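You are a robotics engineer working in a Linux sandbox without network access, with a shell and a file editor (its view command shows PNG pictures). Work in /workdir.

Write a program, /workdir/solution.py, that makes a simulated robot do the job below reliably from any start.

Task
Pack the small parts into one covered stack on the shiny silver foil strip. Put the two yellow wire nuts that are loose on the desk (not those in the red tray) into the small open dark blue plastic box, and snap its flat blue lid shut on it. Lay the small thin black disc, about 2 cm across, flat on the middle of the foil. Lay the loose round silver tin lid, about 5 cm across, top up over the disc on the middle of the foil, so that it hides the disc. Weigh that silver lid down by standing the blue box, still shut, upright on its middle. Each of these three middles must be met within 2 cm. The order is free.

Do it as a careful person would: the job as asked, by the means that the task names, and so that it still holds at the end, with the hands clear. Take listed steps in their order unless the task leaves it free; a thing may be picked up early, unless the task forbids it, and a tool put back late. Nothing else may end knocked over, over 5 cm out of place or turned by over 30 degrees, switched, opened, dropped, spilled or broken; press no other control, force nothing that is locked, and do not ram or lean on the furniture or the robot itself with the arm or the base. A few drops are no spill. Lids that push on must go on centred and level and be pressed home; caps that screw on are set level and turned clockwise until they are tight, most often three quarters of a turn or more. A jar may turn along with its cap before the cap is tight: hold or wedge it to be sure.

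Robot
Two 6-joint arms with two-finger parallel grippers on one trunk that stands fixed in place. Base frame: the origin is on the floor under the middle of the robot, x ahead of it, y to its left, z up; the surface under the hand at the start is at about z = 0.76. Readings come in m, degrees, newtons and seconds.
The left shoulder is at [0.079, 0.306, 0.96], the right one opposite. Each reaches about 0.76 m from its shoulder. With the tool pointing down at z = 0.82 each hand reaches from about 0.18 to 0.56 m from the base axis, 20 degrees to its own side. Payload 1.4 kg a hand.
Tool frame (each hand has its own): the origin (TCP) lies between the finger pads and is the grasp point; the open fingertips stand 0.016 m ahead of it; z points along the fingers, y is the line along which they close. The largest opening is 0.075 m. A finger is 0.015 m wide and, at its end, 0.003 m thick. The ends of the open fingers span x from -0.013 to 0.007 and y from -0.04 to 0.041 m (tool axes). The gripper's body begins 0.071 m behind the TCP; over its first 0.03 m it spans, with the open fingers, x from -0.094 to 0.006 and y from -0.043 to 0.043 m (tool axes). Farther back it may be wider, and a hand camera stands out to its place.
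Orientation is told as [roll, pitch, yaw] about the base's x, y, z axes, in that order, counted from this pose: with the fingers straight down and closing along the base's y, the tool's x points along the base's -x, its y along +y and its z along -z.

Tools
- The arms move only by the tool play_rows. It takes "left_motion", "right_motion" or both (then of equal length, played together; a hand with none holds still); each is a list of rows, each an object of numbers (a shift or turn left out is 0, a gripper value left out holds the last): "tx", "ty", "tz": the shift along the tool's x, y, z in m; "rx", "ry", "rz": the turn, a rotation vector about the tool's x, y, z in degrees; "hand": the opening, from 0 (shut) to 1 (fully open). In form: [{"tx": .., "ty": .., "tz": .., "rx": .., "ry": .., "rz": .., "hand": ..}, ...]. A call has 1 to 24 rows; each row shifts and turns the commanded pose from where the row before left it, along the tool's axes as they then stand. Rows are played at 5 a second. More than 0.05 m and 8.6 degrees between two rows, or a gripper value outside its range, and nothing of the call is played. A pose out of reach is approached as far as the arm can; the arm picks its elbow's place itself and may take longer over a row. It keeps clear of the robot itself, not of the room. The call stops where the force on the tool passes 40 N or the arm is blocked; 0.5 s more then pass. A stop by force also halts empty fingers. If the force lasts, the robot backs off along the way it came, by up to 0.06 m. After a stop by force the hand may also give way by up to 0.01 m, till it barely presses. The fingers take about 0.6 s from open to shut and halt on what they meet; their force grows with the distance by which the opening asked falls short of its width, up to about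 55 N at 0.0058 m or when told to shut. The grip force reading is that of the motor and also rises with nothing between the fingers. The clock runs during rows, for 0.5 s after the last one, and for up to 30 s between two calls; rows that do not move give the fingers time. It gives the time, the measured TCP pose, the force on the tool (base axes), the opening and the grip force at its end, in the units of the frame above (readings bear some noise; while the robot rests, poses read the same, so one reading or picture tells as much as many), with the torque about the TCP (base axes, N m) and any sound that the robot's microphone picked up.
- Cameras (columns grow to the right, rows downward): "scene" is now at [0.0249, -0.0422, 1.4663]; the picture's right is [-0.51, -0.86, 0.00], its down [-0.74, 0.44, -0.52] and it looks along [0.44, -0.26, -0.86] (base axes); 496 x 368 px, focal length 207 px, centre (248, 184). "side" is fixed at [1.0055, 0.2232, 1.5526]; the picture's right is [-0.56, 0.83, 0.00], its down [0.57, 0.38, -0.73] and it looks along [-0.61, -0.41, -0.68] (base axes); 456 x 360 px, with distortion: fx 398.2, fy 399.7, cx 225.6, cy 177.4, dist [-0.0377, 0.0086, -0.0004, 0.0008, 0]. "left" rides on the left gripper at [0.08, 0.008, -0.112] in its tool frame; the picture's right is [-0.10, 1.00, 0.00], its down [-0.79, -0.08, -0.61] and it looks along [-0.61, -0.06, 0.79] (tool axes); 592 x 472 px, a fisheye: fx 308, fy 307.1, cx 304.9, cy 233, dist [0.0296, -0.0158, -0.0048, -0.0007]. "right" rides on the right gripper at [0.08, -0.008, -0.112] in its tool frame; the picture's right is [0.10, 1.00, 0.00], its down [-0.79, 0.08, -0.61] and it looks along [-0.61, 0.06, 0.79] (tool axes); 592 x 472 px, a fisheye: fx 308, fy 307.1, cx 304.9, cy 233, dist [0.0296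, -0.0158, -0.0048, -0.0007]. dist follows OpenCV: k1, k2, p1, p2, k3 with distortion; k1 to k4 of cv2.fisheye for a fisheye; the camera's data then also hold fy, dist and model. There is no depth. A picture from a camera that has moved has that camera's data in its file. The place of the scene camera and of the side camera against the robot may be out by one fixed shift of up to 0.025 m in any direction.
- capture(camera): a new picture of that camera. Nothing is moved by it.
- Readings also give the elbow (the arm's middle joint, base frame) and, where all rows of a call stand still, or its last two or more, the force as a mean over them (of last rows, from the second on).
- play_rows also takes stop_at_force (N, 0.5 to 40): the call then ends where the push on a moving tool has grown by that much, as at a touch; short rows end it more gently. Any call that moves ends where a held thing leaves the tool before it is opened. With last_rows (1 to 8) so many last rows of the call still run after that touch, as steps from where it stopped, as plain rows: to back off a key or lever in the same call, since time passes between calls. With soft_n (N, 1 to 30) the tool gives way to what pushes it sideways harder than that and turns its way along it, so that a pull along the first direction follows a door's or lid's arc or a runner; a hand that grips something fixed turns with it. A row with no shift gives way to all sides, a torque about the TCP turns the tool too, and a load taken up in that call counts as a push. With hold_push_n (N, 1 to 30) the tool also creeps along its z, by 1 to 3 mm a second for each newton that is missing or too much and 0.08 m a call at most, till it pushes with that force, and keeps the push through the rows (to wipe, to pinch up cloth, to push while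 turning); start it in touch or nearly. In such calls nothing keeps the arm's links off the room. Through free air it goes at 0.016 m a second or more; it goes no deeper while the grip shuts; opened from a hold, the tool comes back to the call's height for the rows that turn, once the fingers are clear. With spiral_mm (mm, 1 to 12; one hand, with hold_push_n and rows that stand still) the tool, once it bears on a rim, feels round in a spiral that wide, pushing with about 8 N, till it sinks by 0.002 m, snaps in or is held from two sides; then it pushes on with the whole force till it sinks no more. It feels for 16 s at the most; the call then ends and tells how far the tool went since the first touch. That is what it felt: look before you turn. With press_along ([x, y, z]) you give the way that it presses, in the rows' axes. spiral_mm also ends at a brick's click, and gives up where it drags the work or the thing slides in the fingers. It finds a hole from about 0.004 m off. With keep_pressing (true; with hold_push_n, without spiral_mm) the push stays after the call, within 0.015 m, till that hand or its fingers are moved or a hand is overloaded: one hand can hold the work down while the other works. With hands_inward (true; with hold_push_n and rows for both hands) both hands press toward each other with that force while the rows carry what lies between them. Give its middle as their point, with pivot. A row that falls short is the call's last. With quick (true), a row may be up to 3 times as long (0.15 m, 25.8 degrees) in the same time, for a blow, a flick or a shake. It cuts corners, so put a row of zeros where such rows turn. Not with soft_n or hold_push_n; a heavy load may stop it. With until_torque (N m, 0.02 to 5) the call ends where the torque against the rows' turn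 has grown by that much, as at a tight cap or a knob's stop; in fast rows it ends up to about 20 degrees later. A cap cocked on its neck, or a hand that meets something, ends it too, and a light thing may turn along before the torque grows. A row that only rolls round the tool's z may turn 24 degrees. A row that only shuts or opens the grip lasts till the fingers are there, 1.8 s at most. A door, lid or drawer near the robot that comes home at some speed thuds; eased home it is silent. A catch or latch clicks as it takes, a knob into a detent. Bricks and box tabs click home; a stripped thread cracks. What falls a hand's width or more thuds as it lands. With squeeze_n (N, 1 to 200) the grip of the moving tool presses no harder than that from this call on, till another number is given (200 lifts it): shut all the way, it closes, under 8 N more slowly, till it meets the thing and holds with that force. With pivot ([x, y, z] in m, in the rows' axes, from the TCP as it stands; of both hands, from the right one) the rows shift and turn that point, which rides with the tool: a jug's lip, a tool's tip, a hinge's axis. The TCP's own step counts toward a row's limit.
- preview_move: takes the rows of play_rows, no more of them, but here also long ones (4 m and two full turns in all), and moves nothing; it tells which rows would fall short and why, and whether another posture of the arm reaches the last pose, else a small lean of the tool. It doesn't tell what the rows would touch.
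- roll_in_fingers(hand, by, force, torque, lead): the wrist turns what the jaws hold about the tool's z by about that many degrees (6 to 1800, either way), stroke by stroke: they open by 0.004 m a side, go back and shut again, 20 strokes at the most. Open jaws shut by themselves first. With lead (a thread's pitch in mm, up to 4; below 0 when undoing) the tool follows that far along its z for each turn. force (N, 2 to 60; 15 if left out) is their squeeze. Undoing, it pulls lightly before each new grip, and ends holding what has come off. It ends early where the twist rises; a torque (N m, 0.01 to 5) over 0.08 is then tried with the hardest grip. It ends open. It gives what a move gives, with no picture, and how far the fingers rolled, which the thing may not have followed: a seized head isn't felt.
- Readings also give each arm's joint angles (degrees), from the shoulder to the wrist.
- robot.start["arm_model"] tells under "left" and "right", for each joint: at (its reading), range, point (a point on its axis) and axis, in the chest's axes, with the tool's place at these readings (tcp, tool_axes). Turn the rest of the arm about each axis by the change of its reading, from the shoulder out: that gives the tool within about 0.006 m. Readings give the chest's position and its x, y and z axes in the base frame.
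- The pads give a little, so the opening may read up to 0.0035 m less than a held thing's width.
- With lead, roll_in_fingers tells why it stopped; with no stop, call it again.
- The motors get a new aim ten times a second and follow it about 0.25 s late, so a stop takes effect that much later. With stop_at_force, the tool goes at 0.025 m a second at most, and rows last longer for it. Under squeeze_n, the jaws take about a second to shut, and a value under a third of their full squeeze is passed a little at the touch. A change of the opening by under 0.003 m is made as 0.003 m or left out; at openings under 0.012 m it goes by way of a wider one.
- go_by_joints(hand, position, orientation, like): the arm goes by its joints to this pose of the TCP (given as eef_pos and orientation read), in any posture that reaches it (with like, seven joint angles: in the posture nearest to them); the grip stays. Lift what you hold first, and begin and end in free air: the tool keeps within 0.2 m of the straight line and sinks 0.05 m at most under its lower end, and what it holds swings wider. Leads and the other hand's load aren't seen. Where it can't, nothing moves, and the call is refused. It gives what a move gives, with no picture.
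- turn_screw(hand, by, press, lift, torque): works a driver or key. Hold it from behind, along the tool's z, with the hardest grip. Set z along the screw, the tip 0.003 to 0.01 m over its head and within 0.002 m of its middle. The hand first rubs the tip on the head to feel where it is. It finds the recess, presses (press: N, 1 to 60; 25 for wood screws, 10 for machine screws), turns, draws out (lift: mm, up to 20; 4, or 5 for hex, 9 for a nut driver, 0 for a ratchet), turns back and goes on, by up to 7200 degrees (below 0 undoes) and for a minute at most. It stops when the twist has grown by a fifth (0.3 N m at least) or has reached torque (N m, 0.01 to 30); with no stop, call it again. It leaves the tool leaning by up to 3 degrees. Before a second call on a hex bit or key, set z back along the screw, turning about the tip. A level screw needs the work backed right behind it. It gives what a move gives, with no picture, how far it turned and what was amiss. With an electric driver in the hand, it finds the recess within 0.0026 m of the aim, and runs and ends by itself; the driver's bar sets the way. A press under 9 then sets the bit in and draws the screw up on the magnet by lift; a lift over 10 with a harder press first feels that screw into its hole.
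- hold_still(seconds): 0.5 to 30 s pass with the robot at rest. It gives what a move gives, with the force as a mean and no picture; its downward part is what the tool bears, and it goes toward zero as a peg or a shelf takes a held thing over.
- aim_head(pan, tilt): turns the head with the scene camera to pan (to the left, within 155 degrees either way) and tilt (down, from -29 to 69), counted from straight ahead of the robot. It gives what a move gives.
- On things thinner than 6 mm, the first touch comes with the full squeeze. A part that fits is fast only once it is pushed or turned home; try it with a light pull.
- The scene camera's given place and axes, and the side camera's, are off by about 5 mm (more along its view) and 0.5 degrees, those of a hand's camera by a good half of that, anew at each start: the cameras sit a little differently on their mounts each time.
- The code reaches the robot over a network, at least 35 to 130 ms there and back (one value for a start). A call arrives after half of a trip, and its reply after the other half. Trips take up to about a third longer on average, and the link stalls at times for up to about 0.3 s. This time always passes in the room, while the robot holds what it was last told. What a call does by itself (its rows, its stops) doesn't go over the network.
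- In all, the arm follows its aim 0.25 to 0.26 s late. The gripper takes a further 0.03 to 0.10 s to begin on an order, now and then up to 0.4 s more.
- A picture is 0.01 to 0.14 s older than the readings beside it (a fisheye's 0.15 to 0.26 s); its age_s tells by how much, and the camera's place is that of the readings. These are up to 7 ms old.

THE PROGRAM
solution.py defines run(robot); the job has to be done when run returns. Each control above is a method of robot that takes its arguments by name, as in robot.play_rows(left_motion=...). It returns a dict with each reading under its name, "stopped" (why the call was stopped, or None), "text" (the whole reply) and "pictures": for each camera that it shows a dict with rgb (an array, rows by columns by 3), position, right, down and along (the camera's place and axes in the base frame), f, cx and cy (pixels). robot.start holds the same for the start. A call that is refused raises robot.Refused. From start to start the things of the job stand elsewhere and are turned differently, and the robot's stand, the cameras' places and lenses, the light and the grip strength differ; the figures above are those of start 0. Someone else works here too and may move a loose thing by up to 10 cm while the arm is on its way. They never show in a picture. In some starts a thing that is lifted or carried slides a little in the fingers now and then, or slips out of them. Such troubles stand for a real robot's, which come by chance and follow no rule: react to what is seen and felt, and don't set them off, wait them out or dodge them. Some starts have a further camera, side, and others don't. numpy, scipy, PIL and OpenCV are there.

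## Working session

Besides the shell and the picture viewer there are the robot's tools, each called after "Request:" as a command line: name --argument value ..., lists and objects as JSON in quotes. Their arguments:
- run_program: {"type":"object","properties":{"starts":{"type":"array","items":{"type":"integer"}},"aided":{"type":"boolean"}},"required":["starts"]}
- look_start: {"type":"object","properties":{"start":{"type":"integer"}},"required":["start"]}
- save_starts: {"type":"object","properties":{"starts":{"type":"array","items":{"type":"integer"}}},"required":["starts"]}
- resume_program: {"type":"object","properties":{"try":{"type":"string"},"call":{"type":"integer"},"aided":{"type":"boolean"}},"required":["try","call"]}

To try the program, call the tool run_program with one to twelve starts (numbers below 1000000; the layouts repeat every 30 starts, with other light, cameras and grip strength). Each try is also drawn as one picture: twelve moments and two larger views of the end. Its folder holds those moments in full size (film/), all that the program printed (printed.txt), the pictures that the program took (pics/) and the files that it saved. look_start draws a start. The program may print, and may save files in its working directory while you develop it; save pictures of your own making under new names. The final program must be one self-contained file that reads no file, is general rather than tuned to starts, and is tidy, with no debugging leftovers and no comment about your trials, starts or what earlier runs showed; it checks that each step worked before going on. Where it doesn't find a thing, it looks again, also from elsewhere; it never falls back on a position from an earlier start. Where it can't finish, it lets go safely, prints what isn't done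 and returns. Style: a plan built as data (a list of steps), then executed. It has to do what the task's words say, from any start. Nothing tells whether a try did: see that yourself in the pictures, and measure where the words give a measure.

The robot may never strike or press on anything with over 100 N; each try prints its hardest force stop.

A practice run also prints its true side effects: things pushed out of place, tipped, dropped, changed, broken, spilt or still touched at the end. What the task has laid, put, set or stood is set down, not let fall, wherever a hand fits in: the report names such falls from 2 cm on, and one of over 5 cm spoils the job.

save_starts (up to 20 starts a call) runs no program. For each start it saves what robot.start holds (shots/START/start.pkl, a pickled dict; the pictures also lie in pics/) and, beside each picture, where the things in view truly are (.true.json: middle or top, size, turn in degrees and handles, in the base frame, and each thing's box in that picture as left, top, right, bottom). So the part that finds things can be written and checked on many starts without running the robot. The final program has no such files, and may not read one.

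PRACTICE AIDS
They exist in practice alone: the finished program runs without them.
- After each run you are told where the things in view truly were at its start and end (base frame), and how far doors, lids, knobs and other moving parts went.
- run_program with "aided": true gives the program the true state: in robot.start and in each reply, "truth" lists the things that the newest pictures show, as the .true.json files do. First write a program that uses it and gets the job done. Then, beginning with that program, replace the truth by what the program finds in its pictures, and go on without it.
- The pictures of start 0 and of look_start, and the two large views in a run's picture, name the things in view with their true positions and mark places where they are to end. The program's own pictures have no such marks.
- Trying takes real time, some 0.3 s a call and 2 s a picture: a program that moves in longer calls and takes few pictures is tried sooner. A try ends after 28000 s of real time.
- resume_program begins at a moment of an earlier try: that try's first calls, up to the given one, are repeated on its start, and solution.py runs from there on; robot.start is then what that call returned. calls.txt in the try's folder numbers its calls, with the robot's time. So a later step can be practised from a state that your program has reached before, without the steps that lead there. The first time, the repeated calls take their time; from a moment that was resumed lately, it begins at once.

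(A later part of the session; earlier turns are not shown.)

```bash
cd /workdir && cat src/60_scene.py src/70_plan.py
```

```text
# ---------------------------------------------------------------- the scene

CONVINCING = 0.55                              # the score from which a sighting is believed
RELIEF_STEP = 2                                # map cells to one cell of the height map
CLUTTER_LEVELS = [0.14, 0.11, 0.09, 0.07, 0.055, 0.045, 0.035, 0.025, 0.018, 0.012, 0.007, 0.003]


@dataclass(eq=False)
class Thing:
    name: str
    shapes: tuple                  # the ways in which it may lie
    shape: Shape = None
    pose: np.ndarray = None        # where it was last seen or left
    known: bool = False            # it has not been missed there since
    seen_in: View = None
    cover: "Thing" = None          # what it is inside of, or part of
    searches: int = 0              # how often it has been sought in vain

    @property
    def place(self):
        return self.pose[:2, 3]

    @property
    def top(self):
        return self.pose[2, 3] + (0.002 if self.shape is FOIL else self.shape.height)

    def solid(self):
        return apply(self.pose, self.shape.solid)

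    def spans(self, pose):
        """Whether that pose's origin lies over or under this thing."""
        local = np.abs((np.linalg.inv(self.pose) @ pose)[:2, 3])
        return (local < [self.shape.length / 2, self.shape.width / 2]).all()


@dataclass(eq=False)
class Hold:
    """A thing between the fingers."""
    arm: Arm
    thing: Thing
    pose: np.ndarray               # in the tool's frame
    span: float                    # its width along the closing line
    placings: int = 0              # how often it has been tried to place it from this grip

    def solid(self):
        return apply(self.pose, self.thing.shape.solid)

    def level_lean(self):
        """The lean of the hand at which the thing is level."""
        return np.arctan2(-self.pose[0, 2], -self.pose[2, 2])


def relief_cells(points):
    cells = np.round((points[..., :2] - MAP_ORIGIN) / (RELIEF_STEP * CELL)).astype(int)
    return np.clip(cells, 0, np.array(MAP_SHAPE) // RELIEF_STEP - 1)


class Relief:
    """The heights of everything on the desk, to keep the hand clear of."""

    def __init__(self, clutter, things):
        heights = clutter.copy()
        for thing in things:
            footprint = np.zeros_like(heights)
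            corners = cv2.convexHull(relief_cells(thing.solid())[:, ::-1].astype(np.int32))
            cv2.fillConvexPoly(footprint, corners, thing.solid()[:, 2].max() - DESK)
            heights = np.maximum(heights, footprint)
        self.heights, self.grown = heights, {}

    def depth(self, points, margin):
        """How deep these points reach into the relief, with all in it grown sideways by the margin."""
        if margin not in self.grown:
            self.grown[margin] = cv2.dilate(self.heights, disk(round(margin / (RELIEF_STEP * CELL))))
        return (DESK + self.grown[margin][tuple(relief_cells(points).T)] - points[:, 2]).max()

    def crowding(self, points):
        """A cost for standing close to things."""
        near, loose, wide = (max(self.depth(points, margin), 0) / 0.003 for margin in (0.002, 0.006, 0.014))
        return 10 * near + 4 * min(loose, 1) + min(wide, 1)


class Scene:
    """What is known of the things on the desk."""

    def __init__(self, things):
        self.things, self.hold, self.clutter = things, None, None

    def exposed(self, *but):
        held = self.hold and self.hold.thing
        return [thing for thing in self.things if thing.known and not thing.cover and thing not in (held, *but)]

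    def missing(self):
        return [thing for thing in self.things if not thing.known and not thing.cover]

    def pile(self, thing):
        """The thing and those that lie under or on it."""
        return [other for other in self.exposed() if other.spans(thing.pose) or thing.spans(other.pose)]

    def relief(self, *but):
        return Relief(self.clutter, self.exposed(*but))

    def free_pixels(self, view, thing, top):
        """Where a thing with its top at this height is hidden neither by the robot nor by taller things."""
        hidden = np.zeros_like(view.hidden)
        for other in self.exposed(thing):
            if other.top > top:
                view.paint(hidden, other.solid())
        if self.hold and self.hold.arm is view.arm and self.hold.thing is not thing:
            view.paint(hidden, apply(view.tool(), self.hold.solid()))
        return 1 - (view.hidden | cv2.dilate(hidden, disk(3)))

    def in_sight(self, view, thing):
        """The share of the thing's outline that this view should show well."""
        if view.slant(thing.place) > 1.5:
            return 0.0
        pixels = view.project(apply(thing.pose, outline(thing.shape, thing.pose, view.pose[:3, 3])))
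        return marked(self.free_pixels(view, thing, thing.top), pixels).mean()

    def refit(self, view, thing, shape, pose, spread=None):
        top = Thing(thing.name, (), shape, pose).top
        return fit(view, self.free_pixels(view, thing, top), shape, pose, spread)

    def support(self, thing, shape, pose):
        """The height at which a thing of this shape would come to rest there."""
        under = [other.top for other in self.exposed(thing)
                 if other.spans(pose) and other.shape.length > shape.width / 2]
        return DESK if shape is FOIL else max([DESK] + under)

    def plausible(self, view, thing, sighting):
        """A thing of the job rests on another one or has bare wood around it."""
        shape, pose = sighting.shape, sighting.pose
        support = self.support(thing, shape, pose)
        if abs(support - pose[2, 3]) > 0.004:
            return False
        if thing.pose is not None and self.clutter[tuple(relief_cells(pose[:3, 3]))] > 0.01:
            return False
        around = view.project(apply(pose, ring(shape.length + 0.02, shape.width + 0.02, 0.01, 0)))
        return support > DESK or marked(view.masks["wood"], around).mean() > 0.3

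    def best_sighting(self, thing, views, shapes):
        """The place where these views agree best that the thing lies."""
        levels = [DESK]
        if thing.pose is not None:
            levels += [other.top for other in self.exposed(thing)
                       if other.top > DESK + 0.004 and apart(other.pose, thing.pose) < 0.1]
        options = []
        for shape, level, view in itertools.product(shapes, levels, views):
            for pose in candidates(view, shape, level):
                sighting = self.refit(view, thing, shape, pose)
                if sighting.score > 0.4 and self.plausible(view, thing, sighting):
                    options.append(sighting)
        tried, best = [], Sighting(None, None, 0.0)
        for option in sorted(options, key=lambda option: -option.score):
            if not any(option.shape is other.shape and np.abs(difference(option.pose, other.pose)[:3]).max() < 0.004
                       for other in tried):
                tried.append(option)
                best = max(best, self.poll(thing, option, views), key=lambda sighting: sighting.score)
        return best

    def search(self, thing, views):
        sighting = self.best_sighting(thing, views, thing.shapes)
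        if sighting.score > CONVINCING:
            thing.shape, thing.pose, thing.known, thing.searches = sighting.shape, sighting.pose, True, 0
        return thing.known

    def poll(self, thing, option, views):
        """The sighting, judged and refined by all the views that should show it."""
        trial = Thing(thing.name, (), option.shape, option.pose)
        votes = [self.refit(view, thing, option.shape, option.pose) for view in views
                 if self.in_sight(view, trial) > 0.7]
        agreeing = [vote for vote in votes if apart(vote.pose, option.pose) < 0.003 + 2 * option.shape.slop]
        if len(agreeing) < min(2, len(views)):
            return Sighting(option.shape, option.pose, 0.0)
        shift = np.median([difference(vote.pose, option.pose) for vote in agreeing], axis=0)
        pose = frame(turn(shift[3:]) @ option.pose[:3, :3], option.pose[:3, 3] + shift[:3])
        return Sighting(option.shape, pose, sum(vote.score for vote in agreeing) / len(votes))

    def map_clutter(self, views):
        """Carve the height of all else on the desk: a place is free where the ground shows through it."""
        size = tuple(side // RELIEF_STEP for side in MAP_SHAPE)
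        ballots = []
        for view in views:
            mask = np.zeros_like(view.hidden)
            for thing in self.exposed():
                view.paint(mask, thing.solid())
            through = cv2.dilate(mask, disk(3)) | view.masks["ground"]
            ballots.append(np.float32(np.where(through, 1, -0.5) * (1 - view.hidden)))
        self.clutter = np.full(size, CLUTTER_LEVELS[0], np.float32)
        for level in CLUTTER_LEVELS[1:]:
            points = at_height(cell_places(8), DESK + level)
            votes = sum(sample(ballot, cv2.resize(view.project(points).astype(np.float32), size[::-1]))
                        for view, ballot in zip(views, ballots))
            self.clutter[votes > 0.9] = level if level > CLUTTER_LEVELS[-1] else 0
        self.clutter = np.maximum(self.clutter, cv2.dilate(self.clutter * (self.clutter > 0.03), disk(3)))
        self.clutter[:relief_cells(np.array([PLATE_EDGE, 0]))[0] + 1] = PLATE_TOP - DESK

    def update(self, view):
        """Follow the things that a new picture shows, and notice those that have moved or are gone."""
        for thing in sorted(self.exposed(), key=lambda thing: -thing.top):
            share = self.in_sight(view, thing)
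            if share < 0.55:
                continue
            sighting = self.refit(view, thing, thing.shape, thing.pose)
            if sighting.score < 0.75:
                elsewhere = self.best_sighting(thing, [view], [thing.shape])
                if elsewhere.score > max(sighting.score + 0.1, 0.7) and apart(elsewhere.pose, thing.pose) < 0.13:
                    sighting = elsewhere
            if sighting.score > CONVINCING:
                thing.pose, thing.seen_in = sighting.pose, view
            elif sighting.score < 0.3 and share > 0.8 and view.slant(thing.place) < 1:
                thing.known = False

    def update_hold(self, view):
        """Measure how the held lid sits between the fingers."""
        hold, tool = self.hold, view.tool()
        if hold.thing.shape is BOX_LID:
            sighting = fit(view, 1 - view.hidden, BOX_LID, tool @ hold.pose, [0.005, 0.0005, 0, 0, 0, 0.01], tool[:3, :3])
            if sighting.score > CONVINCING:
                hold.pose = np.linalg.inv(tool) @ sighting.pose


# ---------------------------------------------------------------- choosing hand poses

LEANS = np.radians([0, 12, -12, 24, -24, 36])
YAWS = np.radians(np.arange(-180, 181, 15))
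HOVER = DESK + 0.06                            # empty fingers travel no lower than this
CLEARANCE = 0.012


@dataclass(eq=False)
class Stance:
    """A pose for taking or leaving a thing, the opening for it, and what it costs."""
    aim: np.ndarray
    opening: float
    cost: float = 0.0
    entry: np.ndarray = None       # an aim to pass on the way down, where that is not straight


def arm_cost(arm, aim):
    """How awkward it is for the arm to come down to this aim; infinite if it cannot."""
    roll = abs(aim[3] - arm.bearing(aim))
    ease = min(arm.ease(aim), arm.ease(raised(aim, 0.05))) if roll < 120 * DEG else -1
    if ease < 4 * DEG:
        return np.inf
    return 2 * max(0, 1 - ease / (15 * DEG)) + abs(aim[4]) / (15 * DEG) + roll / (180 * DEG)


def cheapest(arm, stances, relief):
    """The best of these stances once the arm's ease and the hand's room are counted in, or None."""
    for stance in stances:
        stance.cost += arm_cost(arm, stance.aim)
        if stance.cost < np.inf:
            stance.cost += relief.crowding(apply(tool_pose(stance.aim), hand_points(stance.opening)))
    return min((stance for stance in stances if stance.cost < 40), key=lambda stance: stance.cost, default=None)


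def grasps(thing):
    """The ways of taking a thing, grouped by how it then lies in the hand: (span, stances)."""
    shape, yaw = thing.shape, yaw_of(thing.pose)
    half_turns = np.arange(-2, 3) * np.pi
    ways = [(shape.width, YAWS if shape.round else yaw + half_turns, 0.0)]
    if not shape.round and shape is not FALLEN_NUT:
        ways.append((shape.length, yaw + np.pi / 2 + half_turns, 1.0))
    for (span, yaws, cost), lean in itertools.product(ways, LEANS):
        z = thing.pose[2, 3] + shape.grip + 0.006 * abs(np.sin(lean))
        yield span, [Stance(np.r_[thing.place, z, yaw, lean], min(span + 0.02, MAX_OPENING), cost) for yaw in yaws]


def releases(hold, target, yaws):
    """The stances that leave the held thing level with the middle of its underside at target."""
    stances = []
    for yaw in yaws:
        aim = np.r_[0, 0, 0, yaw, hold.level_lean()]
        aim[:3] = target - (tool_pose(aim) @ hold.pose)[:3, 3]
        stances.append(Stance(aim, min(hold.span + 0.008, MAX_OPENING)))
    return stances


def lowest_way(arm, goal, floor):
    """Aims that lead to above the goal, keeping as low as `floor` lets them; they swerve where that pays."""
    change = goal - arm.aim
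    count = int(max(np.linalg.norm(change[:2]) / 0.018, np.linalg.norm(change[3:]) / (5 * DEG))) + 2
    parts, steps = np.linspace(0, 1, count)[:, None], np.arange(count)
    aside = heading(np.arctan2(change[1], change[0]) + np.pi / 2) * min(np.linalg.norm(change[:2]), 0.2)
    slopes = 0.012 * np.maximum(np.abs(steps - steps[:, None]) - 1, 0)
    ways = []
    for swerve in (0, 0.25, -0.25, 0.5, -0.5):
        aims = arm.aim + parts * change
        aims[:, :2] += swerve * np.sin(np.pi * parts) * aside
        floors = np.array([floor(aim) for aim in aims])
        floors[[0, -1]] = np.maximum(floors[[0, -1]], [arm.aim[2] - 0.012, goal[2]])
        aims[:, 2] = (floors - slopes).max(1)
        ways.append((aims[:, 2].mean() + 0.012 * abs(swerve), [*aims, np.r_[goal[:2], floors[-1], goal[3:]]]))
    for _, aims in sorted(ways, key=lambda way: way[0]):
        if all(arm.ease(aim) > 0 for aim in aims):
            return aims
    raise Setback(f"the {arm.side} arm has no way there")
```

```bash
cd /workdir && cat src/80_work.py src/85_place.py src/90_job.py
```

```text
# ---------------------------------------------------------------- looking and handling

# The right hand's aims for a look over the desk, with the angles in degrees; the left hand mirrors
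# them. The first three share one orientation, which the calibration starts from.
SURVEY = [(0.27, -0.12, 0.90, 0, 0), (0.34, -0.15, 0.95, 0, 0), (0.28, -0.20, 0.95, 0, 0),
          (0.235, -0.04, 0.93, 0, 0), (0.37, 0.02, 0.92, 35, 12), (0.31, -0.02, 0.89, 90, 0),
          (0.33, -0.12, 0.89, -50, 0), (0.46, -0.10, 0.92, 10, 28), (0.29, -0.18, 0.88, 0, -20),
          (0.33, -0.30, 0.90, 80, 0), (0.30, -0.36, 0.93, -20, 0)]
PARKED = (0.27, -0.40, 0.96, 0, 0)


def mirrored(arm, entry):
    return np.array(entry) * [1, -arm.sign, 1, -arm.sign * DEG, DEG]


class Worker:
    """Moves one arm at a time through the scene; the other one waits at its side."""

    def __init__(self, robot, things):
        self.robot, self.scene = robot, Scene(things)
        self.arms = [Arm(robot, side) for side in ("right", "left")]
        self.calibration = Calibration(self.arms)
        self.views = {}                # each arm's latest
        self.busy = None
        self.tried_grasps = []

    # -- moving

    def floor(self, arm):
        """A function that tells how low the fingertips may pass at an aim. A load is carried low,
        unless something stands in an unknown place."""
        relief, hold = self.scene.relief(), self.scene.hold
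        points = np.concatenate([hand_points(arm.width)] + ([hold.solid()] if hold else []))
        least = DESK if hold and not self.scene.missing() else HOVER

        def floor(aim):
            placed = apply(tool_pose(aim), points)
            return aim[2] + max(relief.depth(placed, 0.014) + CLEARANCE, least - placed[:, 2].min())
        return floor

    def travel(self, arm, goal):
        """Rise, go across, and stop as low over the goal as is safe."""
        self.engage(arm)
        way = lowest_way(arm, goal, self.floor(arm))
        if way[0][2] > arm.aim[2] + 0.002:
            arm.move(raised(arm.aim, 0.002), way[0], pace=0.012)
        arm.move(*way[1:], pace=0.025)

    def engage(self, arm):
        if self.busy not in (None, arm):
            self.travel(self.busy, mirrored(self.busy, PARKED))
        self.busy = arm

    def open_to(self, arm, opening):
        if abs(arm.width - opening) > 0.003:
            arm.grip(opening)

    # -- looking

    def picture(self, arm):
        arm.rest()
        self.views[arm] = View(arm, self.robot.capture(camera=arm.side)["pictures"][arm.side])
        return self.views[arm]

    def look(self, arm):
        view = self.picture(arm)
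        self.calibration.add(view)
        if self.scene.hold:
            self.scene.update_hold(view)
        self.scene.update(view)
        return view

    def begin(self):
        """Calibrate both arms on the desk's grain, and find the things and the clutter."""
        for arm in self.arms:
            arm.move(mirrored(arm, PARKED))
        for arm in self.arms:
            views = []
            for entry in SURVEY:
                arm.move(mirrored(arm, entry))
                views.append(self.picture(arm))
            arm.move(mirrored(arm, PARKED))
            self.calibration.begin_arm(views)
        self.calibration.join_arms()
        self.calibration.anchor_to_plate()
        for arm in self.arms:
            arm.aim = arm.present_aim()
        self.take_stock(self.calibration.views)

    def take_stock(self, views):
        for thing in self.scene.things:
            if not thing.known:
                self.scene.search(thing, views)
        self.scene.map_clutter(views)

    def survey_again(self):
        if self.scene.hold:
            self.put_away()
        views = []
        for arm in self.arms:
            self.open_to(arm, MAX_OPENING)
            for entry in SURVEY:
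                self.travel(arm, mirrored(arm, entry))
                views.append(self.look(arm))
        self.take_stock(views)

    def vantage(self, arm, thing, near, tried=(), steep=0.0):
        """The stance, like `near` but unlike those tried, from which the thing shows best.
        `steep` is the worth of having the camera straight above it."""
        floor, options = self.floor(arm), []
        for swing, ahead, lean in itertools.product(np.radians([0, 30, -30, 60, -60, 90, -90]),
                                                    (0, 0.03, 0.055, 0.08, 0.11), {near[4], 0.0, 24 * DEG}):
            aim = np.r_[thing.place + ahead * heading(near[3] + swing), DESK, near[3] + swing, lean]
            aim[2] = floor(aim)
            eye = (tool_pose(aim) @ arm.mount)[:2, 3]
            cost = (abs(swing) / (30 * DEG) + abs(lean - near[4]) / (12 * DEG) + ahead / 0.1 + (aim[2] - DESK) / 0.05
                    + steep * np.linalg.norm(eye - thing.place) / 0.03
                    + sum(4 * max(0, 1 - abs(aim[3] - other[3]) / (55 * DEG)) for other in tried))
            options.append(Stance(aim, arm.width, cost))
        best = Stance(None, arm.width, np.inf)
        for option in sorted(options, key=lambda option: option.cost):
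            if option.cost < best.cost and arm.ease(option.aim) > 2 * DEG:
                share = self.scene.in_sight(self.views[arm].foreseen(option.aim), thing)
                option.cost += 15 * max(0, 0.95 - share)
                best = min(best, option, key=lambda stance: stance.cost)
        return best

    def look_at(self, arm, thing, near, steep=0.0):
        """Get a close picture of the thing, trying other sides if need be."""
        tried = []
        while thing.known and len(tried) < 3:
            aim = self.vantage(arm, thing, near, tried, steep).aim
            if aim is None:
                break
            tried.append(aim)
            self.travel(arm, aim)
            view = self.look(arm)
            if thing.seen_in is view:
                return view
        thing.known = False
        raise Setback(f"the {thing.name} is not where it was")

    def nearest_arm(self, place):
        return min(self.arms, key=lambda arm: np.linalg.norm(place - arm.points[0, :2]) - 0.06 * (arm is self.busy))

    def search_around(self, thing):
        """Look for the thing from several sides of where it was last."""
        arm, views = self.busy if self.scene.hold else self.nearest_arm(thing.place), []
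        if not self.scene.hold:
            self.open_to(arm, MAX_OPENING)
        middle = np.r_[max(thing.place[0], 0.22), thing.place[1]]
        for swing, ahead in ((0, 0.03), (55, 0.02), (-55, 0.02), (0, 0.09), (0, -0.04)):
            yaw = arm.bearing(middle) / 2 + swing * DEG
            aims = (np.r_[middle + ahead * heading(yaw) - back * heading(arm.bearing(middle)), DESK + 0.11, yaw, lean]
                    for back, lean in itertools.product((0, 0.05, 0.1), np.radians([0, 15, 30])))
            aim = next((aim for aim in aims if arm.ease(aim) > 4 * DEG), None)
            if aim is not None:
                self.travel(arm, aim)
                views.append(self.look(arm))
            if len(views) > 2 and self.scene.search(thing, views):
                break
        return thing.known

    def locate(self, thing):
        thing.searches += 1
        if thing.pose is None or not self.search_around(thing):
            self.survey_again()

    # -- handling

    def plan(self, thing, placing):
        """The arm and the grasp that serve best for both taking and placing, or None."""
        here, there = self.scene.relief(*self.scene.pile(thing)), self.scene.relief(thing, *placing.touches())
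        options = []
        for arm in self.arms:
            for span, stances in grasps(thing):
                for stance in stances:
                    stance.cost += sum(3 for other, aim in self.tried_grasps if other is arm
                                       and np.abs(aim - stance.aim).max() < 20 * DEG
                                       and np.linalg.norm((aim - stance.aim)[:2]) < 0.01)
                grasp = cheapest(arm, stances, here)
                if grasp:
                    hold = Hold(arm, thing, np.linalg.inv(tool_pose(grasp.aim)) @ thing.pose, span)
                    release = cheapest(arm, placing.stances(hold), there)
                    if release:
                        options.append((grasp.cost + release.cost - 0.3 * (arm is self.busy), hold, grasp, release))
        for _, hold, grasp, release in sorted(options, key=lambda option: option[0]):
            self.engage(hold.arm)
            self.open_to(hold.arm, grasp.opening)
            if hold.arm.may_reach(grasp.aim) and hold.arm.may_reach(release.aim):
                return hold, grasp
        return None

    def lower(self, arm, aim, pace=0.012):
        """Come down gently to the aim; a hand that stays high has met something."""
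        steps = [raised(aim, height) for height in (0.008, 0.003) if aim[2] + height < arm.aim[2]]
        arm.move(*steps, aim, pace=pace)
        for _ in range(3):
            if -0.006 < arm.miss()[2] < -0.0013 or np.linalg.norm(arm.miss()[:2]) > 0.002:
                arm.move(aim, aim)
        if arm.miss()[2] < -0.005:
            raise Setback("the hand has met something on its way down")

    def withdraw(self, arm):
        arm.move(raised(arm.aim, 0.003), raised(arm.aim, max(self.floor(arm)(arm.aim) - arm.aim[2], 0.01)), pace=0.012)

    def pick(self, hold, grasp):
        arm, thing = hold.arm, hold.thing
        planned = thing.pose
        self.look_at(arm, thing, grasp.aim)
        if apart(thing.pose, planned) > 0.005:
            raise Setback(f"the {thing.name} has moved")
        aim = np.r_[thing.place, grasp.aim[2:]]
        aim[3] += wrap(yaw_of(thing.pose) - yaw_of(planned), np.pi)
        self.tried_grasps.append((arm, grasp.aim))
        self.travel(arm, aim)
        self.lower(arm, aim)
        arm.grip(0, squeeze_n=thing.shape.squeeze)
        if abs(arm.width - hold.span) > 0.006:
            arm.grip(grasp.opening)
            thing.known = False
            raise Setback(f"the fingers missed the {thing.name}")
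        self.tried_grasps.clear()
        askew = wrap(yaw_of(thing.pose) - arm.present_aim()[3], np.pi / 2)     # the fingers have turned it square
        hold.pose = np.linalg.inv(arm.tool()) @ thing.pose @ standing(0, 0, -askew, 0)
        hold.pose[1, 3] = 0
        self.scene.hold = hold

    def best_release(self, placing):
        hold = self.scene.hold
        release = cheapest(hold.arm, placing.stances(hold), self.scene.relief(*placing.touches()))
        if not release:
            raise Setback(f"the {hold.thing.name} cannot be brought to its place")
        return release

    def let_go(self, opening):
        hold, arm = self.scene.hold, self.scene.hold.arm
        self.check_grip()
        pose = arm.tool() @ hold.pose
        arm.grip(opening)
        self.scene.hold = None
        thing = hold.thing
        thing.pose = standing(*pose[:2, 3], yaw_of(pose), self.scene.support(thing, thing.shape, pose))

    def set_down(self, release):
        arm = self.scene.hold.arm
        self.lower(arm, raised(release.aim, -0.001), pace=0.005)
        self.let_go(release.opening)
        self.withdraw(arm)

    def check_grip(self):
        hold = self.scene.hold
        if hold.arm.width < hold.span - 0.007:
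            raise Setback(f"the {hold.thing.name} has slipped out")

    def carry(self, thing, placing):
        """Take the thing, unless it is in the hand already, and place it; False if no arm can do both."""
        if not self.scene.hold:
            choice = self.plan(thing, placing)
            if not choice:
                return False
            self.pick(*choice)
        self.scene.hold.placings += 1
        placing.place(self, self.scene.hold)
        return True

    def free_spot(self, thing, near):
        """The bare place on the desk nearest to `near` with room for this thing and the hand."""
        relief = self.scene.relief(thing)
        room = ring(*[thing.shape.length + 0.03] * 2, thing.shape.length / 2 + 0.015, DESK)
        room = np.concatenate([room * [part, part, 1] for part in (0.2, 0.6, 1)])
        for spot in sorted(self.calibration.proven_desk(), key=lambda spot: np.linalg.norm(spot - near)):
            if relief.depth(room + [*spot, 0], 0.014) < 0.001:
                return spot
        raise Setback(f"there is no free place for the {thing.name}")

    def put_away(self):
        """Set down what the hand holds on a free place nearby."""
        hold = self.scene.hold
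        OnDesk(self.free_spot(hold.thing, hold.arm.aim[:2])).place(self, hold)

    def recover(self):
        """Take note of a lost load, and bring the hand back into free air."""
        arm, hold = self.busy, self.scene.hold
        if hold and (arm.width < hold.span - 0.007 or "left the tool" in str(arm.reply["stopped"])):
            hold.thing.pose = standing(*(arm.tool() @ hold.pose)[:2, 3])
            hold.thing.known, self.scene.hold = False, None
        if arm and arm.astray:
            arm.regain_command()
        if arm:
            self.withdraw(arm)


# ---------------------------------------------------------------- ways of placing

class OnDesk:
    """Set a thing down on a bare spot."""

    def __init__(self, spot):
        self.spot = spot

    def touches(self):
        return []

    def stances(self, hold):
        return releases(hold, np.r_[self.spot, DESK], YAWS)

    def place(self, worker, hold):
        release = worker.best_release(self)
        worker.travel(hold.arm, release.aim)
        worker.set_down(release)


class OnTop:
    """Set a thing down on the middle of another one."""
    TOLERANCE = 0.01

    def __init__(self, scene, base):
        self.scene, self.base = scene, base

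    def touches(self):
        return self.scene.pile(self.base)

    def level(self):
        return self.base.top

    def stances(self, hold):
        return releases(hold, np.r_[self.base.place, self.level()], YAWS)

    def approach(self, worker, hold):
        """Take a fresh look at the base, and bring the load over it."""
        worker.look_at(hold.arm, self.base, worker.best_release(self).aim)
        release = worker.best_release(self)
        worker.travel(hold.arm, release.aim if release.entry is None else release.entry)
        worker.check_grip()
        return release

    def place(self, worker, hold):
        release = self.approach(worker, hold)
        worker.set_down(release)
        worker.look_at(hold.arm, hold.thing, release.aim)

    def locate(self, worker, thing):
        worker.locate(thing)

    def done(self, thing):
        return (thing in self.scene.exposed() and self.base.known
                and apart(thing.pose, self.base.pose) < self.TOLERANCE and abs(thing.pose[2, 3] - self.level()) < 0.004)


class Over(OnTop):
    """Set a hollow lid down so that it hides another thing."""
    TOLERANCE = 0.008

    def level(self):
        return self.base.pose[2, 3]


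class SnapOn(OnTop):
    """Press a lid onto its box until it snaps."""

    def stances(self, hold):
        askew = yaw_of(tool_pose([0, 0, 0, 0, hold.level_lean()]) @ hold.pose)
        yaws = wrap(yaw_of(self.base.pose) - askew, np.pi) + np.array([-np.pi, 0, np.pi])
        return releases(hold, np.r_[self.base.place, self.level()], yaws)

    def place(self, worker, hold):
        arm, box = hold.arm, self.base
        release = self.approach(worker, hold)
        self.seat(arm, release.aim)
        if not self.press(arm):
            raise Setback(f"the {hold.thing.name} did not snap shut")
        box.shape, box.shapes, hold.thing.cover = SHUT_BOX, (SHUT_BOX,), box
        worker.let_go(release.opening)
        worker.withdraw(arm)
        worker.look_at(arm, box, release.aim)

    def seat(self, arm, aim):
        """Lay the lid on the rim, again and again until it lies true."""
        for _ in range(6):
            arm.move(raised(aim, 0.005), raised(aim, 0.004), pace=0.012)
            arm.move(raised(aim, 0.001), aim)
            if np.linalg.norm(arm.miss()[:2]) < 0.0008:
                break

    def press(self, arm):
        snapped = False
        for force in (8, 16, 24):
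            arm.push_down(force)
            snapped = "snap" in str(arm.reply.get("heard"))
            if snapped:
                break
        arm.push_down(1)
        return snapped

    def done(self, thing):
        return thing.cover is self.base


class Inside(OnTop):
    """Lower a nut into the open box, as deep as the fingers go, and leave it at a free end."""
    ROOM = np.array([0.056, 0.025])           # of the box's opening, less a margin
    FLOOR = 0.004
    OPENING = 0.0122
    FALL = 0.016                              # the fingers go no deeper than leaves the nut this far to drop

    def contents(self):
        return [thing for thing in self.scene.things if thing.cover is self.base]

    def stances(self, hold):
        box, stances = self.base, []
        taken = np.mean([thing.pose[0, 3] for thing in self.contents()] or [0])
        for quarter, lean in itertools.product(range(-4, 5), LEANS):
            tool = tool_pose([0, 0, 0, quarter * np.pi / 2, lean])
            load = apply(tool, hold.solid())
            points = np.r_[apply(tool, finger_points(self.OPENING, 0.001)), load]
            enough = box.shape.height - self.FLOOR + load[:, 2].min() - self.FALL
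            for depth in np.arange(enough, 0.003, -0.001):
                sunk = points[points[:, 2] < depth, :2]
                low, high = -self.ROOM / 2 - sunk.min(0), self.ROOM / 2 - sunk.max(0)
                if (low <= high).all():
                    along = max(np.clip([-0.016, 0.016], low[0], high[0]), key=lambda x: abs(x - taken))
                    places = np.array([[along, (low[1] + high[1]) / 2, box.shape.height - depth],
                                       [along, 0, box.shape.height]])
                    aim, entry = (np.r_[place, yaw_of(box.pose) + quarter * np.pi / 2, lean]
                                  for place in apply(box.pose, places))
                    cost = (enough - depth + max(0, 0.016 - abs(along - taken))) / 0.002
                    stances.append(Stance(aim, self.OPENING, cost, entry))
                    break
        return stances

    def place(self, worker, hold):
        arm, nut = hold.arm, hold.thing
        release = self.approach(worker, hold)
        worker.lower(arm, raised(release.entry, -0.001))
        worker.lower(arm, release.aim)
        worker.let_go(release.opening)
        nut.known = False
        arm.grip(0)                           # shut fingers cannot catch on the walls
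        if arm.width > 0.004:
            arm.grip(release.opening)
        worker.withdraw(arm)
        if not self.find_inside(worker, arm, nut, release.aim):
            raise Setback(f"the {nut.name} does not show in the box")

    def find_inside(self, worker, arm, nut, near):
        """Look down into the box and count the nuts: one to each yellow patch, two to a large one."""
        box, cell = self.base, 0.0005
        view = worker.look_at(arm, box, near, steep=3.0)
        places = at_height(np.mgrid[-0.03:0.03:cell, -0.013:0.013:cell].transpose(1, 2, 0), 0.012)
        yellow = sample(view.masks["warm"], view.project(apply(box.pose, places)), cv2.INTER_NEAREST)
        areas = cv2.connectedComponentsWithStats(yellow)[2][1:, cv2.CC_STAT_AREA] * cell ** 2
        if (areas > 25e-6).sum() + (areas > 220e-6).sum() > len(self.contents()):
            nut.known, nut.cover = True, box
            nut.pose = standing(*places[yellow > 0, :2].mean(0), 0, self.FLOOR)
        return nut.known

    def locate(self, worker, nut):
        """A nut that went missing near the box may have dropped into it."""
        box = self.base
        if nut.pose is not None and box.known and apart(nut.pose, box.pose) < 0.05:
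            arm = worker.nearest_arm(box.place)
            yaw = arm.bearing(box.place) + wrap(yaw_of(box.pose) - arm.bearing(box.place), np.pi)
            if self.find_inside(worker, arm, nut, np.r_[box.pose[:3, 3], yaw, 0]):
                return
        worker.locate(nut)

    def done(self, thing):
        return thing.cover is self.base


# ---------------------------------------------------------------- the job

THINGS = {                                     # in the order in which they are sought
    "blue box": (OPEN_BOX,),
    "blue lid": (BOX_LID,),
    "tin lid": (TIN_LID,),
    "black disc": (DISC,),
    "first wire nut": (NUT, FALLEN_NUT),
    "second wire nut": (NUT, FALLEN_NUT),
    "foil": (FOIL,),
}

PLAN = [                                       # thing, way of placing it, where
    ("first wire nut", Inside, "blue box"),
    ("second wire nut", Inside, "blue box"),
    ("blue lid", SnapOn, "blue box"),
    ("black disc", OnTop, "foil"),
    ("tin lid", Over, "black disc"),
    ("blue box", OnTop, "tin lid"),
]
ATTEMPTS = 10                                  # at each step
SEARCHES = 2                                   # for a thing, before it is given up
MIDDLE = np.array([0.33, 0.0])                 # both hands reach here


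@dataclass(eq=False)
class Step:
    thing: Thing
    placing: OnTop
    attempts: int = 0

    def done(self):
        return self.placing.done(self.thing)

    def open(self):
        return not self.done() and self.attempts < ATTEMPTS


def find_missing(worker, steps, step):
    """Seek whatever is not where it was: the step's own things, and the others once."""
    needed = (step.placing.base, step.thing)
    for thing in worker.scene.missing():
        if not thing.known and thing.searches < (SEARCHES if thing in needed else 1):
            if thing is step.thing:
                step.placing.locate(worker, thing)
            else:
                worker.locate(thing)
    for thing in needed:
        if not thing.known:
            raise Setback(f"the {thing.name} was not found")


def attempt(worker, steps, step):
    scene, thing, base = worker.scene, step.thing, step.placing.base
    find_missing(worker, steps, step)
    if step.done():
        return
    if scene.hold and (scene.hold.thing is not thing or scene.hold.placings > 2):
        worker.put_away()
    later = [other.thing for other in steps[steps.index(step) + 1:]]
    blocking = [other for other in scene.exposed(thing, base) if other in later and other.top > base.top
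                and (other in scene.pile(base) or other in scene.pile(thing) and other.top > thing.top)]
    if blocking and not scene.hold:
        moved = max(blocking, key=lambda other: other.top)
        worker.carry(moved, OnDesk(worker.free_spot(moved, MIDDLE)))
    elif not worker.carry(thing, step.placing):
        worker.carry(thing, OnDesk(worker.free_spot(thing, MIDDLE)))


def run(robot):
    things = {name: Thing(name, shapes) for name, shapes in THINGS.items()}
    worker = Worker(robot, list(things.values()))
    steps = [Step(things[name], way(worker.scene, things[base])) for name, way, base in PLAN]
    worker.begin()
    while step := next((step for step in steps if step.open()), None):
        step.attempts += 1
        try:
            attempt(worker, steps, step)
        except Setback as setback:
            print("Setback:", setback)
            worker.recover()
    worker.engage(None)
    for step in steps:
        if not step.done():
            print("Not done:", step.thing.name)
```

```bash
cd /workdir && cat dev/tail.py dev/replay.py dev/ed.py dev/n.sh dev/pics.py; ls runs | tail -20; ls dev
```

```text
# ======== development wrapper
import pickle, time, traceback, zlib
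_NAMES={'blue box':'blue pill box','blue lid':'blue pill box lid','tin lid':'wide screw tin lid','black disc':'lens cap','first wire nut':'yellow wire nut','second wire nut':'yellow wire nut','foil':'antistatic bag'}
_CAP=330;_LOG=[];_NOTES=[];_ROB=[None]
def _note(*a):
    _NOTES.append('%4d '%len(_LOG)+' '.join(str(x) for x in a))
    if getattr(_ROB[0],'echo',False): print(_NOTES[-1])
def _f(v,k=1,d=1): return '['+' '.join(f'{x*k:.{d}f}' for x in np.ravel(v))+']'
def _aim(a): return _f(a[:3],1000,0)+_f(a[3:],1/DEG,0)
class _Rec:
    def __init__(s,r): s.r=r;s.start=r.start;s.Refused=r.Refused;s.truth=None
    def __getattr__(s,n):
        if n=='echo': return getattr(s.r,'__dict__',{}).get('echo',False)
        f=getattr(s.r,n)
        def g(**k):
            if len(_LOG)>_CAP: raise KeyboardInterrupt('cap')
            try: out=f(**k)
            except s.Refused as e: _LOG.append((n,k,('refused',str(e))));_note('REFUSED',n,e);raise
            keep=dict(out)
            if n!='capture': keep.pop('pictures',None);keep.pop('truth',None)
            else: s.truth=out.get('truth')
            _LOG.append((n,k,keep))
            if out.get('stopped') or out.get('heard'): _note('!!',n,out.get('stopped'),out.get('heard'))
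            if n=='preview_move' and 'fall short' in out['text']: _note('preview:',out['text'][:200])
            return out
        return g
def _wrap(c,n,before=None,after=None):
    f=getattr(c,n)
    def g(*a,**k):
        if before: before(*a,**k)
        r=f(*a,**k)
        if after: after(r,*a,**k)
        return r
    setattr(c,n,g)
def _tr(names):
    return ' '.join(f"{t['name'][-8:]}{_f(t['centre'],1000,0)}y{t.get('yaw')}t{t.get('tilt')}" for t in (_ROB[0].truth or []) if t['name'] in names)
_SC={}
def _after_refit(r,s,view,thing,*a): _SC.setdefault(thing.name,round(r.score,2))
def _after_look(v,w,arm):
    _note('look',arm.side,_aim(arm.aim),'slack',_f(v.slack[:3],1e3),_f(v.slack[3:],1/DEG,2),' '.join(f"{t.name.split()[0] if 'nut' in t.name else t.name.split()[-1]}:{_SC.get(t.name,'-')}{'' if t.seen_in is v else '?'}" for t in w.scene.things if t.name in _SC))
    if _ROB[0].truth: _note('     truth',_tr(set(_NAMES.values())))
    _note('     mine ',' '.join(f"{t.name.split()[-1]}{_f(t.pose[:3,3],1000)}y{yaw_of(t.pose)/DEG:.1f}" for t in w.scene.things if t.seen_in is v),('hold '+_f(w.scene.hold.pose[:3,3],1e3)+_f(turn_vector(w.scene.hold.pose[:3,:3]),1/DEG)) if w.scene.hold else '')
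_wrap(Scene,'refit',after=_after_refit)
_wrap(Worker,'look',before=lambda *a:_SC.clear(),after=_after_look)
_wrap(Worker,'plan',after=lambda r,w,t,p:_note('PLAN',t.name,type(p).__name__,r and (r[0].arm.side,_aim(r[1].aim),r[0].span,round(float(r[1].cost),1))))
_wrap(Worker,'best_release',after=lambda r,w,p:_note('release',_aim(r.aim),round(float(r.cost),1)))
_wrap(Worker,'lower',after=lambda r,w,arm,aim,**k:_note('lowered err',_f((arm.present_aim()-aim)[:3],1e3),_f((arm.present_aim()-aim)[3:],1/DEG,2),'F',arm.reading('force')))
_wrap(Worker,'take_stock',after=lambda r,w,v:_note('stock',[(t.name,t.known and _f(t.place,1e3,0)) for t in w.scene.things],[_f(a.errors[6:9],1e3) for a in w.arms]))
_wrap(Worker,'recover',before=lambda w:_note('RECOVER',traceback.format_exc().strip().split('\n')[-1]))
_wrap(Scene,'search',after=lambda r,s,t,v:_note('search',t.name,len(v),r,r and (_f(t.pose[:3,3],1e3,0),t.shape is FALLEN_NUT)))
_wrap(View,'plate_edge',after=lambda r,v:_note('plate edge',round(r,4)))
_wrap(Arm,'grip',after=lambda r,a,o,**k:_note('grip',round(o,4),'->',a.width))
_wrap(SnapOn,'seat',after=lambda r,s,arm,aim:_note('seated',_f(-arm.miss(),1e3),_f((arm.present_aim()-aim)[3:],1/DEG,2)))
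_cc=cv2.connectedComponentsWithStats
def _cc2(m,*a,**k):
    r=_cc(m,*a,**k);_note('blobs',r[2][1:,4]//4);return r
cv2.connectedComponentsWithStats=_cc2
_wrap(Arm,'push_down',after=lambda r,a,f:_note('push',f,_f((a.present_aim()-a.aim)[:3],1e3,2),a.reading('force'),a.reply.get('heard')))
_run=run
def run(robot):
    _LOG.clear();_NOTES.clear();r=_ROB[0]=_Rec(robot);t0=time.time()
    try: _run(r)
    except BaseException as e:
        _note(traceback.format_exc())
        if r.echo: raise
        print('CRASH',traceback.format_exc()[-400:])
    finally:
        if not r.echo:
            _note('real',round(time.time()-t0),'cpu',round(time.process_time()))
            open('notes.txt','w').write('\n'.join(_NOTES)+'\n')
            open('log.z','wb').write(zlib.compress(pickle.dumps((robot.start,_LOG)),1))
"""Replay a recorded try offline with the present solution.py"""
import sys,pickle,zlib,numpy as np
sys.path.insert(0,'/workdir');sys.path.insert(0,'/workdir/dev')
import solution as S
from mont import mont
np.set_printoptions(precision=4,suppress=True,linewidth=200)
class Refused(Exception): pass
class End(BaseException): pass
class Fake:
    Refused=Refused
    def __init__(s,run,stop=None,echo=True):
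        s.start,s.log=pickle.loads(zlib.decompress(open(run+'/log.z','rb').read()));s.i=0;s.echo=echo;s.stop=stop or len(s.log)
    def __getattr__(s,n):
        def g(**k):
            if s.i>=s.stop: raise End('end of log')
            m,kk,out=s.log[s.i]
            if m!=n: raise End(f'diverged at {s.i}: {n} for {m}')
            s.i+=1
            if isinstance(out,tuple): raise Refused(out[1])
            return out
        return g
W=[];VIEWS=[];S._CAP=1e9
_i=S.Worker.__init__
def init(s,*a): _i(s,*a);W.append(s)
S.Worker.__init__=init
def replay(run,stop=None,echo=False):
    import io,contextlib
    f=Fake(run,stop)
    with contextlib.redirect_stdout(sys.stdout if echo else io.StringIO()):
        try: S.run(f)
        except End as e: print(e,file=sys.stderr)
    return W[-1]
def gam(rgb,g=0.7): return (255*(rgb[...,::-1]/255.)**g).astype('uint8')
if __name__=='__main__': replay(sys.argv[1],int(sys.argv[2]) if len(sys.argv)>2 else None,True)
def sub(f,a,b):
    f='/workdir/src/'+f if '/' not in f else f
    s=open(f).read(); assert s.count(a)==1,(f,a,s.count(a)); open(f,'w').write(s.replace(a,b))
#!/bin/bash
# n.sh RUN lo hi [all]: notes between two calls
f=$(ls -d /workdir/runs/$1*|head -1)/notes.txt
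awk -v a=$2 -v b=$3 '$1+0>=a && $1+0<=b' $f | sed 's/ slack \[[^]]*\] \[[^]]*\]//; s/yNonetNone//; s/\.0t/t/g; s/wire //g; s/pill //; s/atic //; s/lens //' | if [ -n "$4" ]; then cat; else grep -v "truth\|mine"; fi | cut -c1-250
"""pics.py RUN call... : the captures at these calls side by side"""
import sys,pickle,zlib,cv2,numpy as np
start,log=pickle.loads(zlib.decompress(open(sys.argv[1]+'/log.z','rb').read()))
ims=[]
for c in map(int,sys.argv[2:]):
    n,k,r=log[c-1];im=(255*(r['pictures'][k['camera']]['rgb'][...,::-1]/255.)**0.75).astype('uint8').copy()
    cv2.putText(im,str(c),(5,20),0,0.7,(255,255,255),2);ims.append(im)
while len(ims)%2: ims.append(ims[0]*0)
cv2.imwrite('view/pics.png',np.vstack([np.hstack(ims[i:i+2]) for i in range(0,len(ims),2)]))
010_start21
010_start27
010_start29
010_start34
010_start38
010_start7
011_start27
012_start2
013_start2
014_start0
014_start2
015_start0
016_start0
017_start0
017_start2
017_start3
018_start0
018_start3
018_start4
018_start5
a1.py
ba0.py
cal1.py
cal2.py
cal3.py
cal4.py
cal5.py
cal6.py
cam0.py
camerr.py
col.py
d1.py
d2.py
d3.py
det1.py
det2.py
det3.py
ed.py
exp2.py
exp3.py
exp4.py
exp5.py
exp6.py
exp7.py
fing.py
fit0.py
fit1.py
free.pkl
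j1.py
j2.py
j3.py
j4.py
j5.py
j6.py
j7.py
j8.py
kin0.py
lay.py
mont.py
n.sh
notes.sh
off.py
pics.py
plate.py
plot.py
replay.py
rig1.py
sc1.py
show.py
src_v1
src_v2
stiff.py
survey_tail.py
tail.py
v1.py
v2.py
```

```bash
cd /workdir && for s in 0 3 4 5; do echo == $s; grep -n "PLAN black\|RECOVER\|PLAN tin\|PLAN blue box" runs/018_start$s/notes.txt | head -12 | cut -c1-160; done; ./dev/n.sh 018_start3 165 200 a
```

```text
== 0
71: 148 PLAN black disc OnTop ('right', '[326 -78 761][0 0]', 0.022, 0.2)
88: 172 PLAN tin lid Over ('right', '[290 -21 762][45 0]', 0.051, 0.0)
104: 189 RECOVER <run_path>.Setback: the black disc is not where it was
124: 206 RECOVER <run_path>.Setback: the right arm was stopped: out of reach
215: 302 RECOVER <run_path>.Setback: the black disc was not found
216: 303 RECOVER <run_path>.Setback: the black disc was not found
217: 304 RECOVER <run_path>.Setback: the black disc was not found
218: 305 RECOVER <run_path>.Setback: the black disc was not found
219: 306 RECOVER <run_path>.Setback: the black disc was not found
220: 307 RECOVER <run_path>.Setback: the black disc was not found
221: 308 RECOVER <run_path>.Setback: the black disc was not found
222: 309 RECOVER <run_path>.Setback: the black disc was not found
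== 3
35: 103 RECOVER <run_path>.Setback: the second wire nut has moved
77: 161 PLAN black disc OnTop ('right', '[297 118 761][120 0]', 0.022, 0.3)
94: 185 PLAN tin lid Over ('right', '[221 -13 763][45 -12]', 0.051, 1.9)
101: 191 RECOVER <run_path>.Setback: the black disc is not where it was
193: 282 RECOVER <run_path>.Setback: the black disc was not found
213: 302 PLAN tin lid Over ('right', '[321 -239 762][15 0]', 0.051, 0.0)
229: 321 RECOVER <run_path>.Setback: the black disc is not where it was
== 4
71: 157 PLAN black disc OnTop ('right', '[373 -27 761][45 0]', 0.022, 0.0)
93: 183 RECOVER <run_path>.Setback: the black disc is not where it was
182: 270 RECOVER <run_path>.Setback: the black disc was not found
== 5
71: 146 PLAN black disc OnTop ('right', '[357 33 761][45 0]', 0.022, 0.0)
88: 168 PLAN tin lid Over ('right', '[290 -18 762][45 0]', 0.051, 0.0)
104: 186 RECOVER <run_path>.Setback: the black disc is not where it was
124: 204 RECOVER <run_path>.Setback: the hand has met something on its way down
144: 225 RECOVER <run_path>.Setback: the hand has met something on its way down
145: 226 RECOVER <run_path>.Setback: the black disc was not found
146: 227 RECOVER <run_path>.Setback: the black disc was not found
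147: 228 RECOVER <run_path>.Setback: the black disc was not found
148: 229 RECOVER <run_path>.Setback: the black disc was not found
149: 230 RECOVER <run_path>.Setback: the black disc was not found
150: 231 RECOVER <run_path>.Setback: the black disc was not found
151: 232 RECOVER <run_path>.Setback: the black disc was not found
 169 lowered err [-0.3 0.7 0.6] [0.01 0.01] F [0.6, 1.7, 1.0]
 170 grip 0 -> 0.0211
 170 release [239 -140 762][45 0] 0.0
 174 look right [291 -127 780][15 0] lid:0.78 foil:0.87
 174      truth nut[355 -57 773]y99t0 box[355 -72 781]y-90t0 nut[361 -87 773]y-107t0 cap[289 -129 785]y-88t0 bag[234 -140 767]  tin lid[220 -10 765]y-90t0  box lid[355 -72 805]y-90t0
 174      mine  lid[221.0 -11.8 760.0]y0.0 foil[235.7 -138.5 760.0]y91.9 hold [-1.4 0.0 15.8][127.1 -127.1 -0.1]
 174 release [237 -137 762][45 0] 0.0
 177 lowered err [0.7 1.1 0.1] [0.41 -0.19] F [0.4, 0.4, 0.6]
 178 grip 0.03 -> 0.03
 182 look right [236 -137 820][45 0] lid:0.83 disc:0.62 foil:0.95
 182      truth nut[355 -57 773]y99t0 box[355 -72 781]y-90t0 nut[361 -87 773]y-107t0 cap[235 -134 765]y-57t3 bag[235 -138 764]  tin lid[220 -10 765]y-90t0  box lid[355 -72 805]y-90t0
 182      mine  lid[220.5 -13.0 760.0]y0.0 disc[236.0 -135.3 762.0]y-44.6 foil[233.9 -136.9 760.0]y93.7 
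 183 grip 0.071 -> 0.071
 185 PLAN tin lid Over ('right', '[221 -13 763][45 -12]', 0.051, 1.9)
 188 look right [221 -13 821][45 -12] box:0.89 lid:0.96 disc:0.19? foil:0.94
 188      truth nut[355 -57 773]y99t0 box[355 -72 781]y-90t0 nut[361 -87 773]y-107t0 cap[235 -134 765]y-57t3 bag[235 -138 764]  tin lid[220 -10 765]y-90t0  box lid[355 -72 805]y-90t0
 188      mine  box[356.9 -72.9 760.0]y90.1 lid[220.8 -11.1 760.0]y0.0 foil[234.5 -141.5 760.0]y93.1 
 190 lowered err [0.2 -0.4 1.0] [0.23 0.02] F [-0.7, -1.2, 1.6]
 191 grip 0 -> 0.0497
 191 release [235 -136 764][45 -12] 0.8
 191 RECOVER <run_path>.Setback: the black disc is not where it was
 195 look right [264 -124 870][22 0] foil:0.94
 195      truth nut[355 -57 773]y99t0 box[355 -72 781]y-90t0 nut[361 -87 773]y-107t0 cap[235 -134 765]y-57t3 bag[235 -138 764]  tin lid[265 -123 875]y-113t12  box lid[355 -72 805]y-90t0
 195      mine  foil[234.4 -137.8 760.0]y93.1 hold [-4.5 0.0 18.0][0.0 167.7 -0.1]
 198 look right [241 -116 870][77 0] box:0.88 foil:0.98
 198      truth nut[355 -57 773]y99t0 box[355 -72 781]y-90t0 nut[361 -87 773]y-107t0 cap[235 -134 765]y-57t3 bag[235 -138 764]  tin lid[241 -113 875]y-58t13  box lid[355 -72 805]y-90t0
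 198      mine  box[356.5 -72.5 760.0]y89.9 foil[234.5 -136.2 760.0]y93.1 hold [-4.5 0.0 18.0][0.0 167.7 -0.1]
```

```bash
cd /workdir && python3 dev/pics.py runs/018_start3 182 188 195 198 && ./dev/n.sh 018_start0 165 192 | head -30
```

```text
 165 grip 0.03 -> 0.0299
 169 look right [238 -113 820][15 0] disc:0.58 foil:0.95
 170 grip 0.071 -> 0.0712
 172 PLAN tin lid Over ('right', '[290 -21 762][45 0]', 0.051, 0.0)
 175 look right [290 -21 820][45 0] box:0.83 lid:0.88
 177 lowered err [0.7 0.4 1.1] [0.06 0.09] F [0.2, -0.5, 0.4]
 178 grip 0 -> 0.0491
 178 release [209 -121 764][15 0] 0.2
 182 look right [239 -113 799][15 0] disc:0.54?
 185 look right [231 -142 799][-45 0] disc:0.52? foil:0.87
 189 look right [230 -44 802][75 0] disc:0.05? foil:0.96
 189 RECOVER <run_path>.Setback: the black disc is not where it was
```

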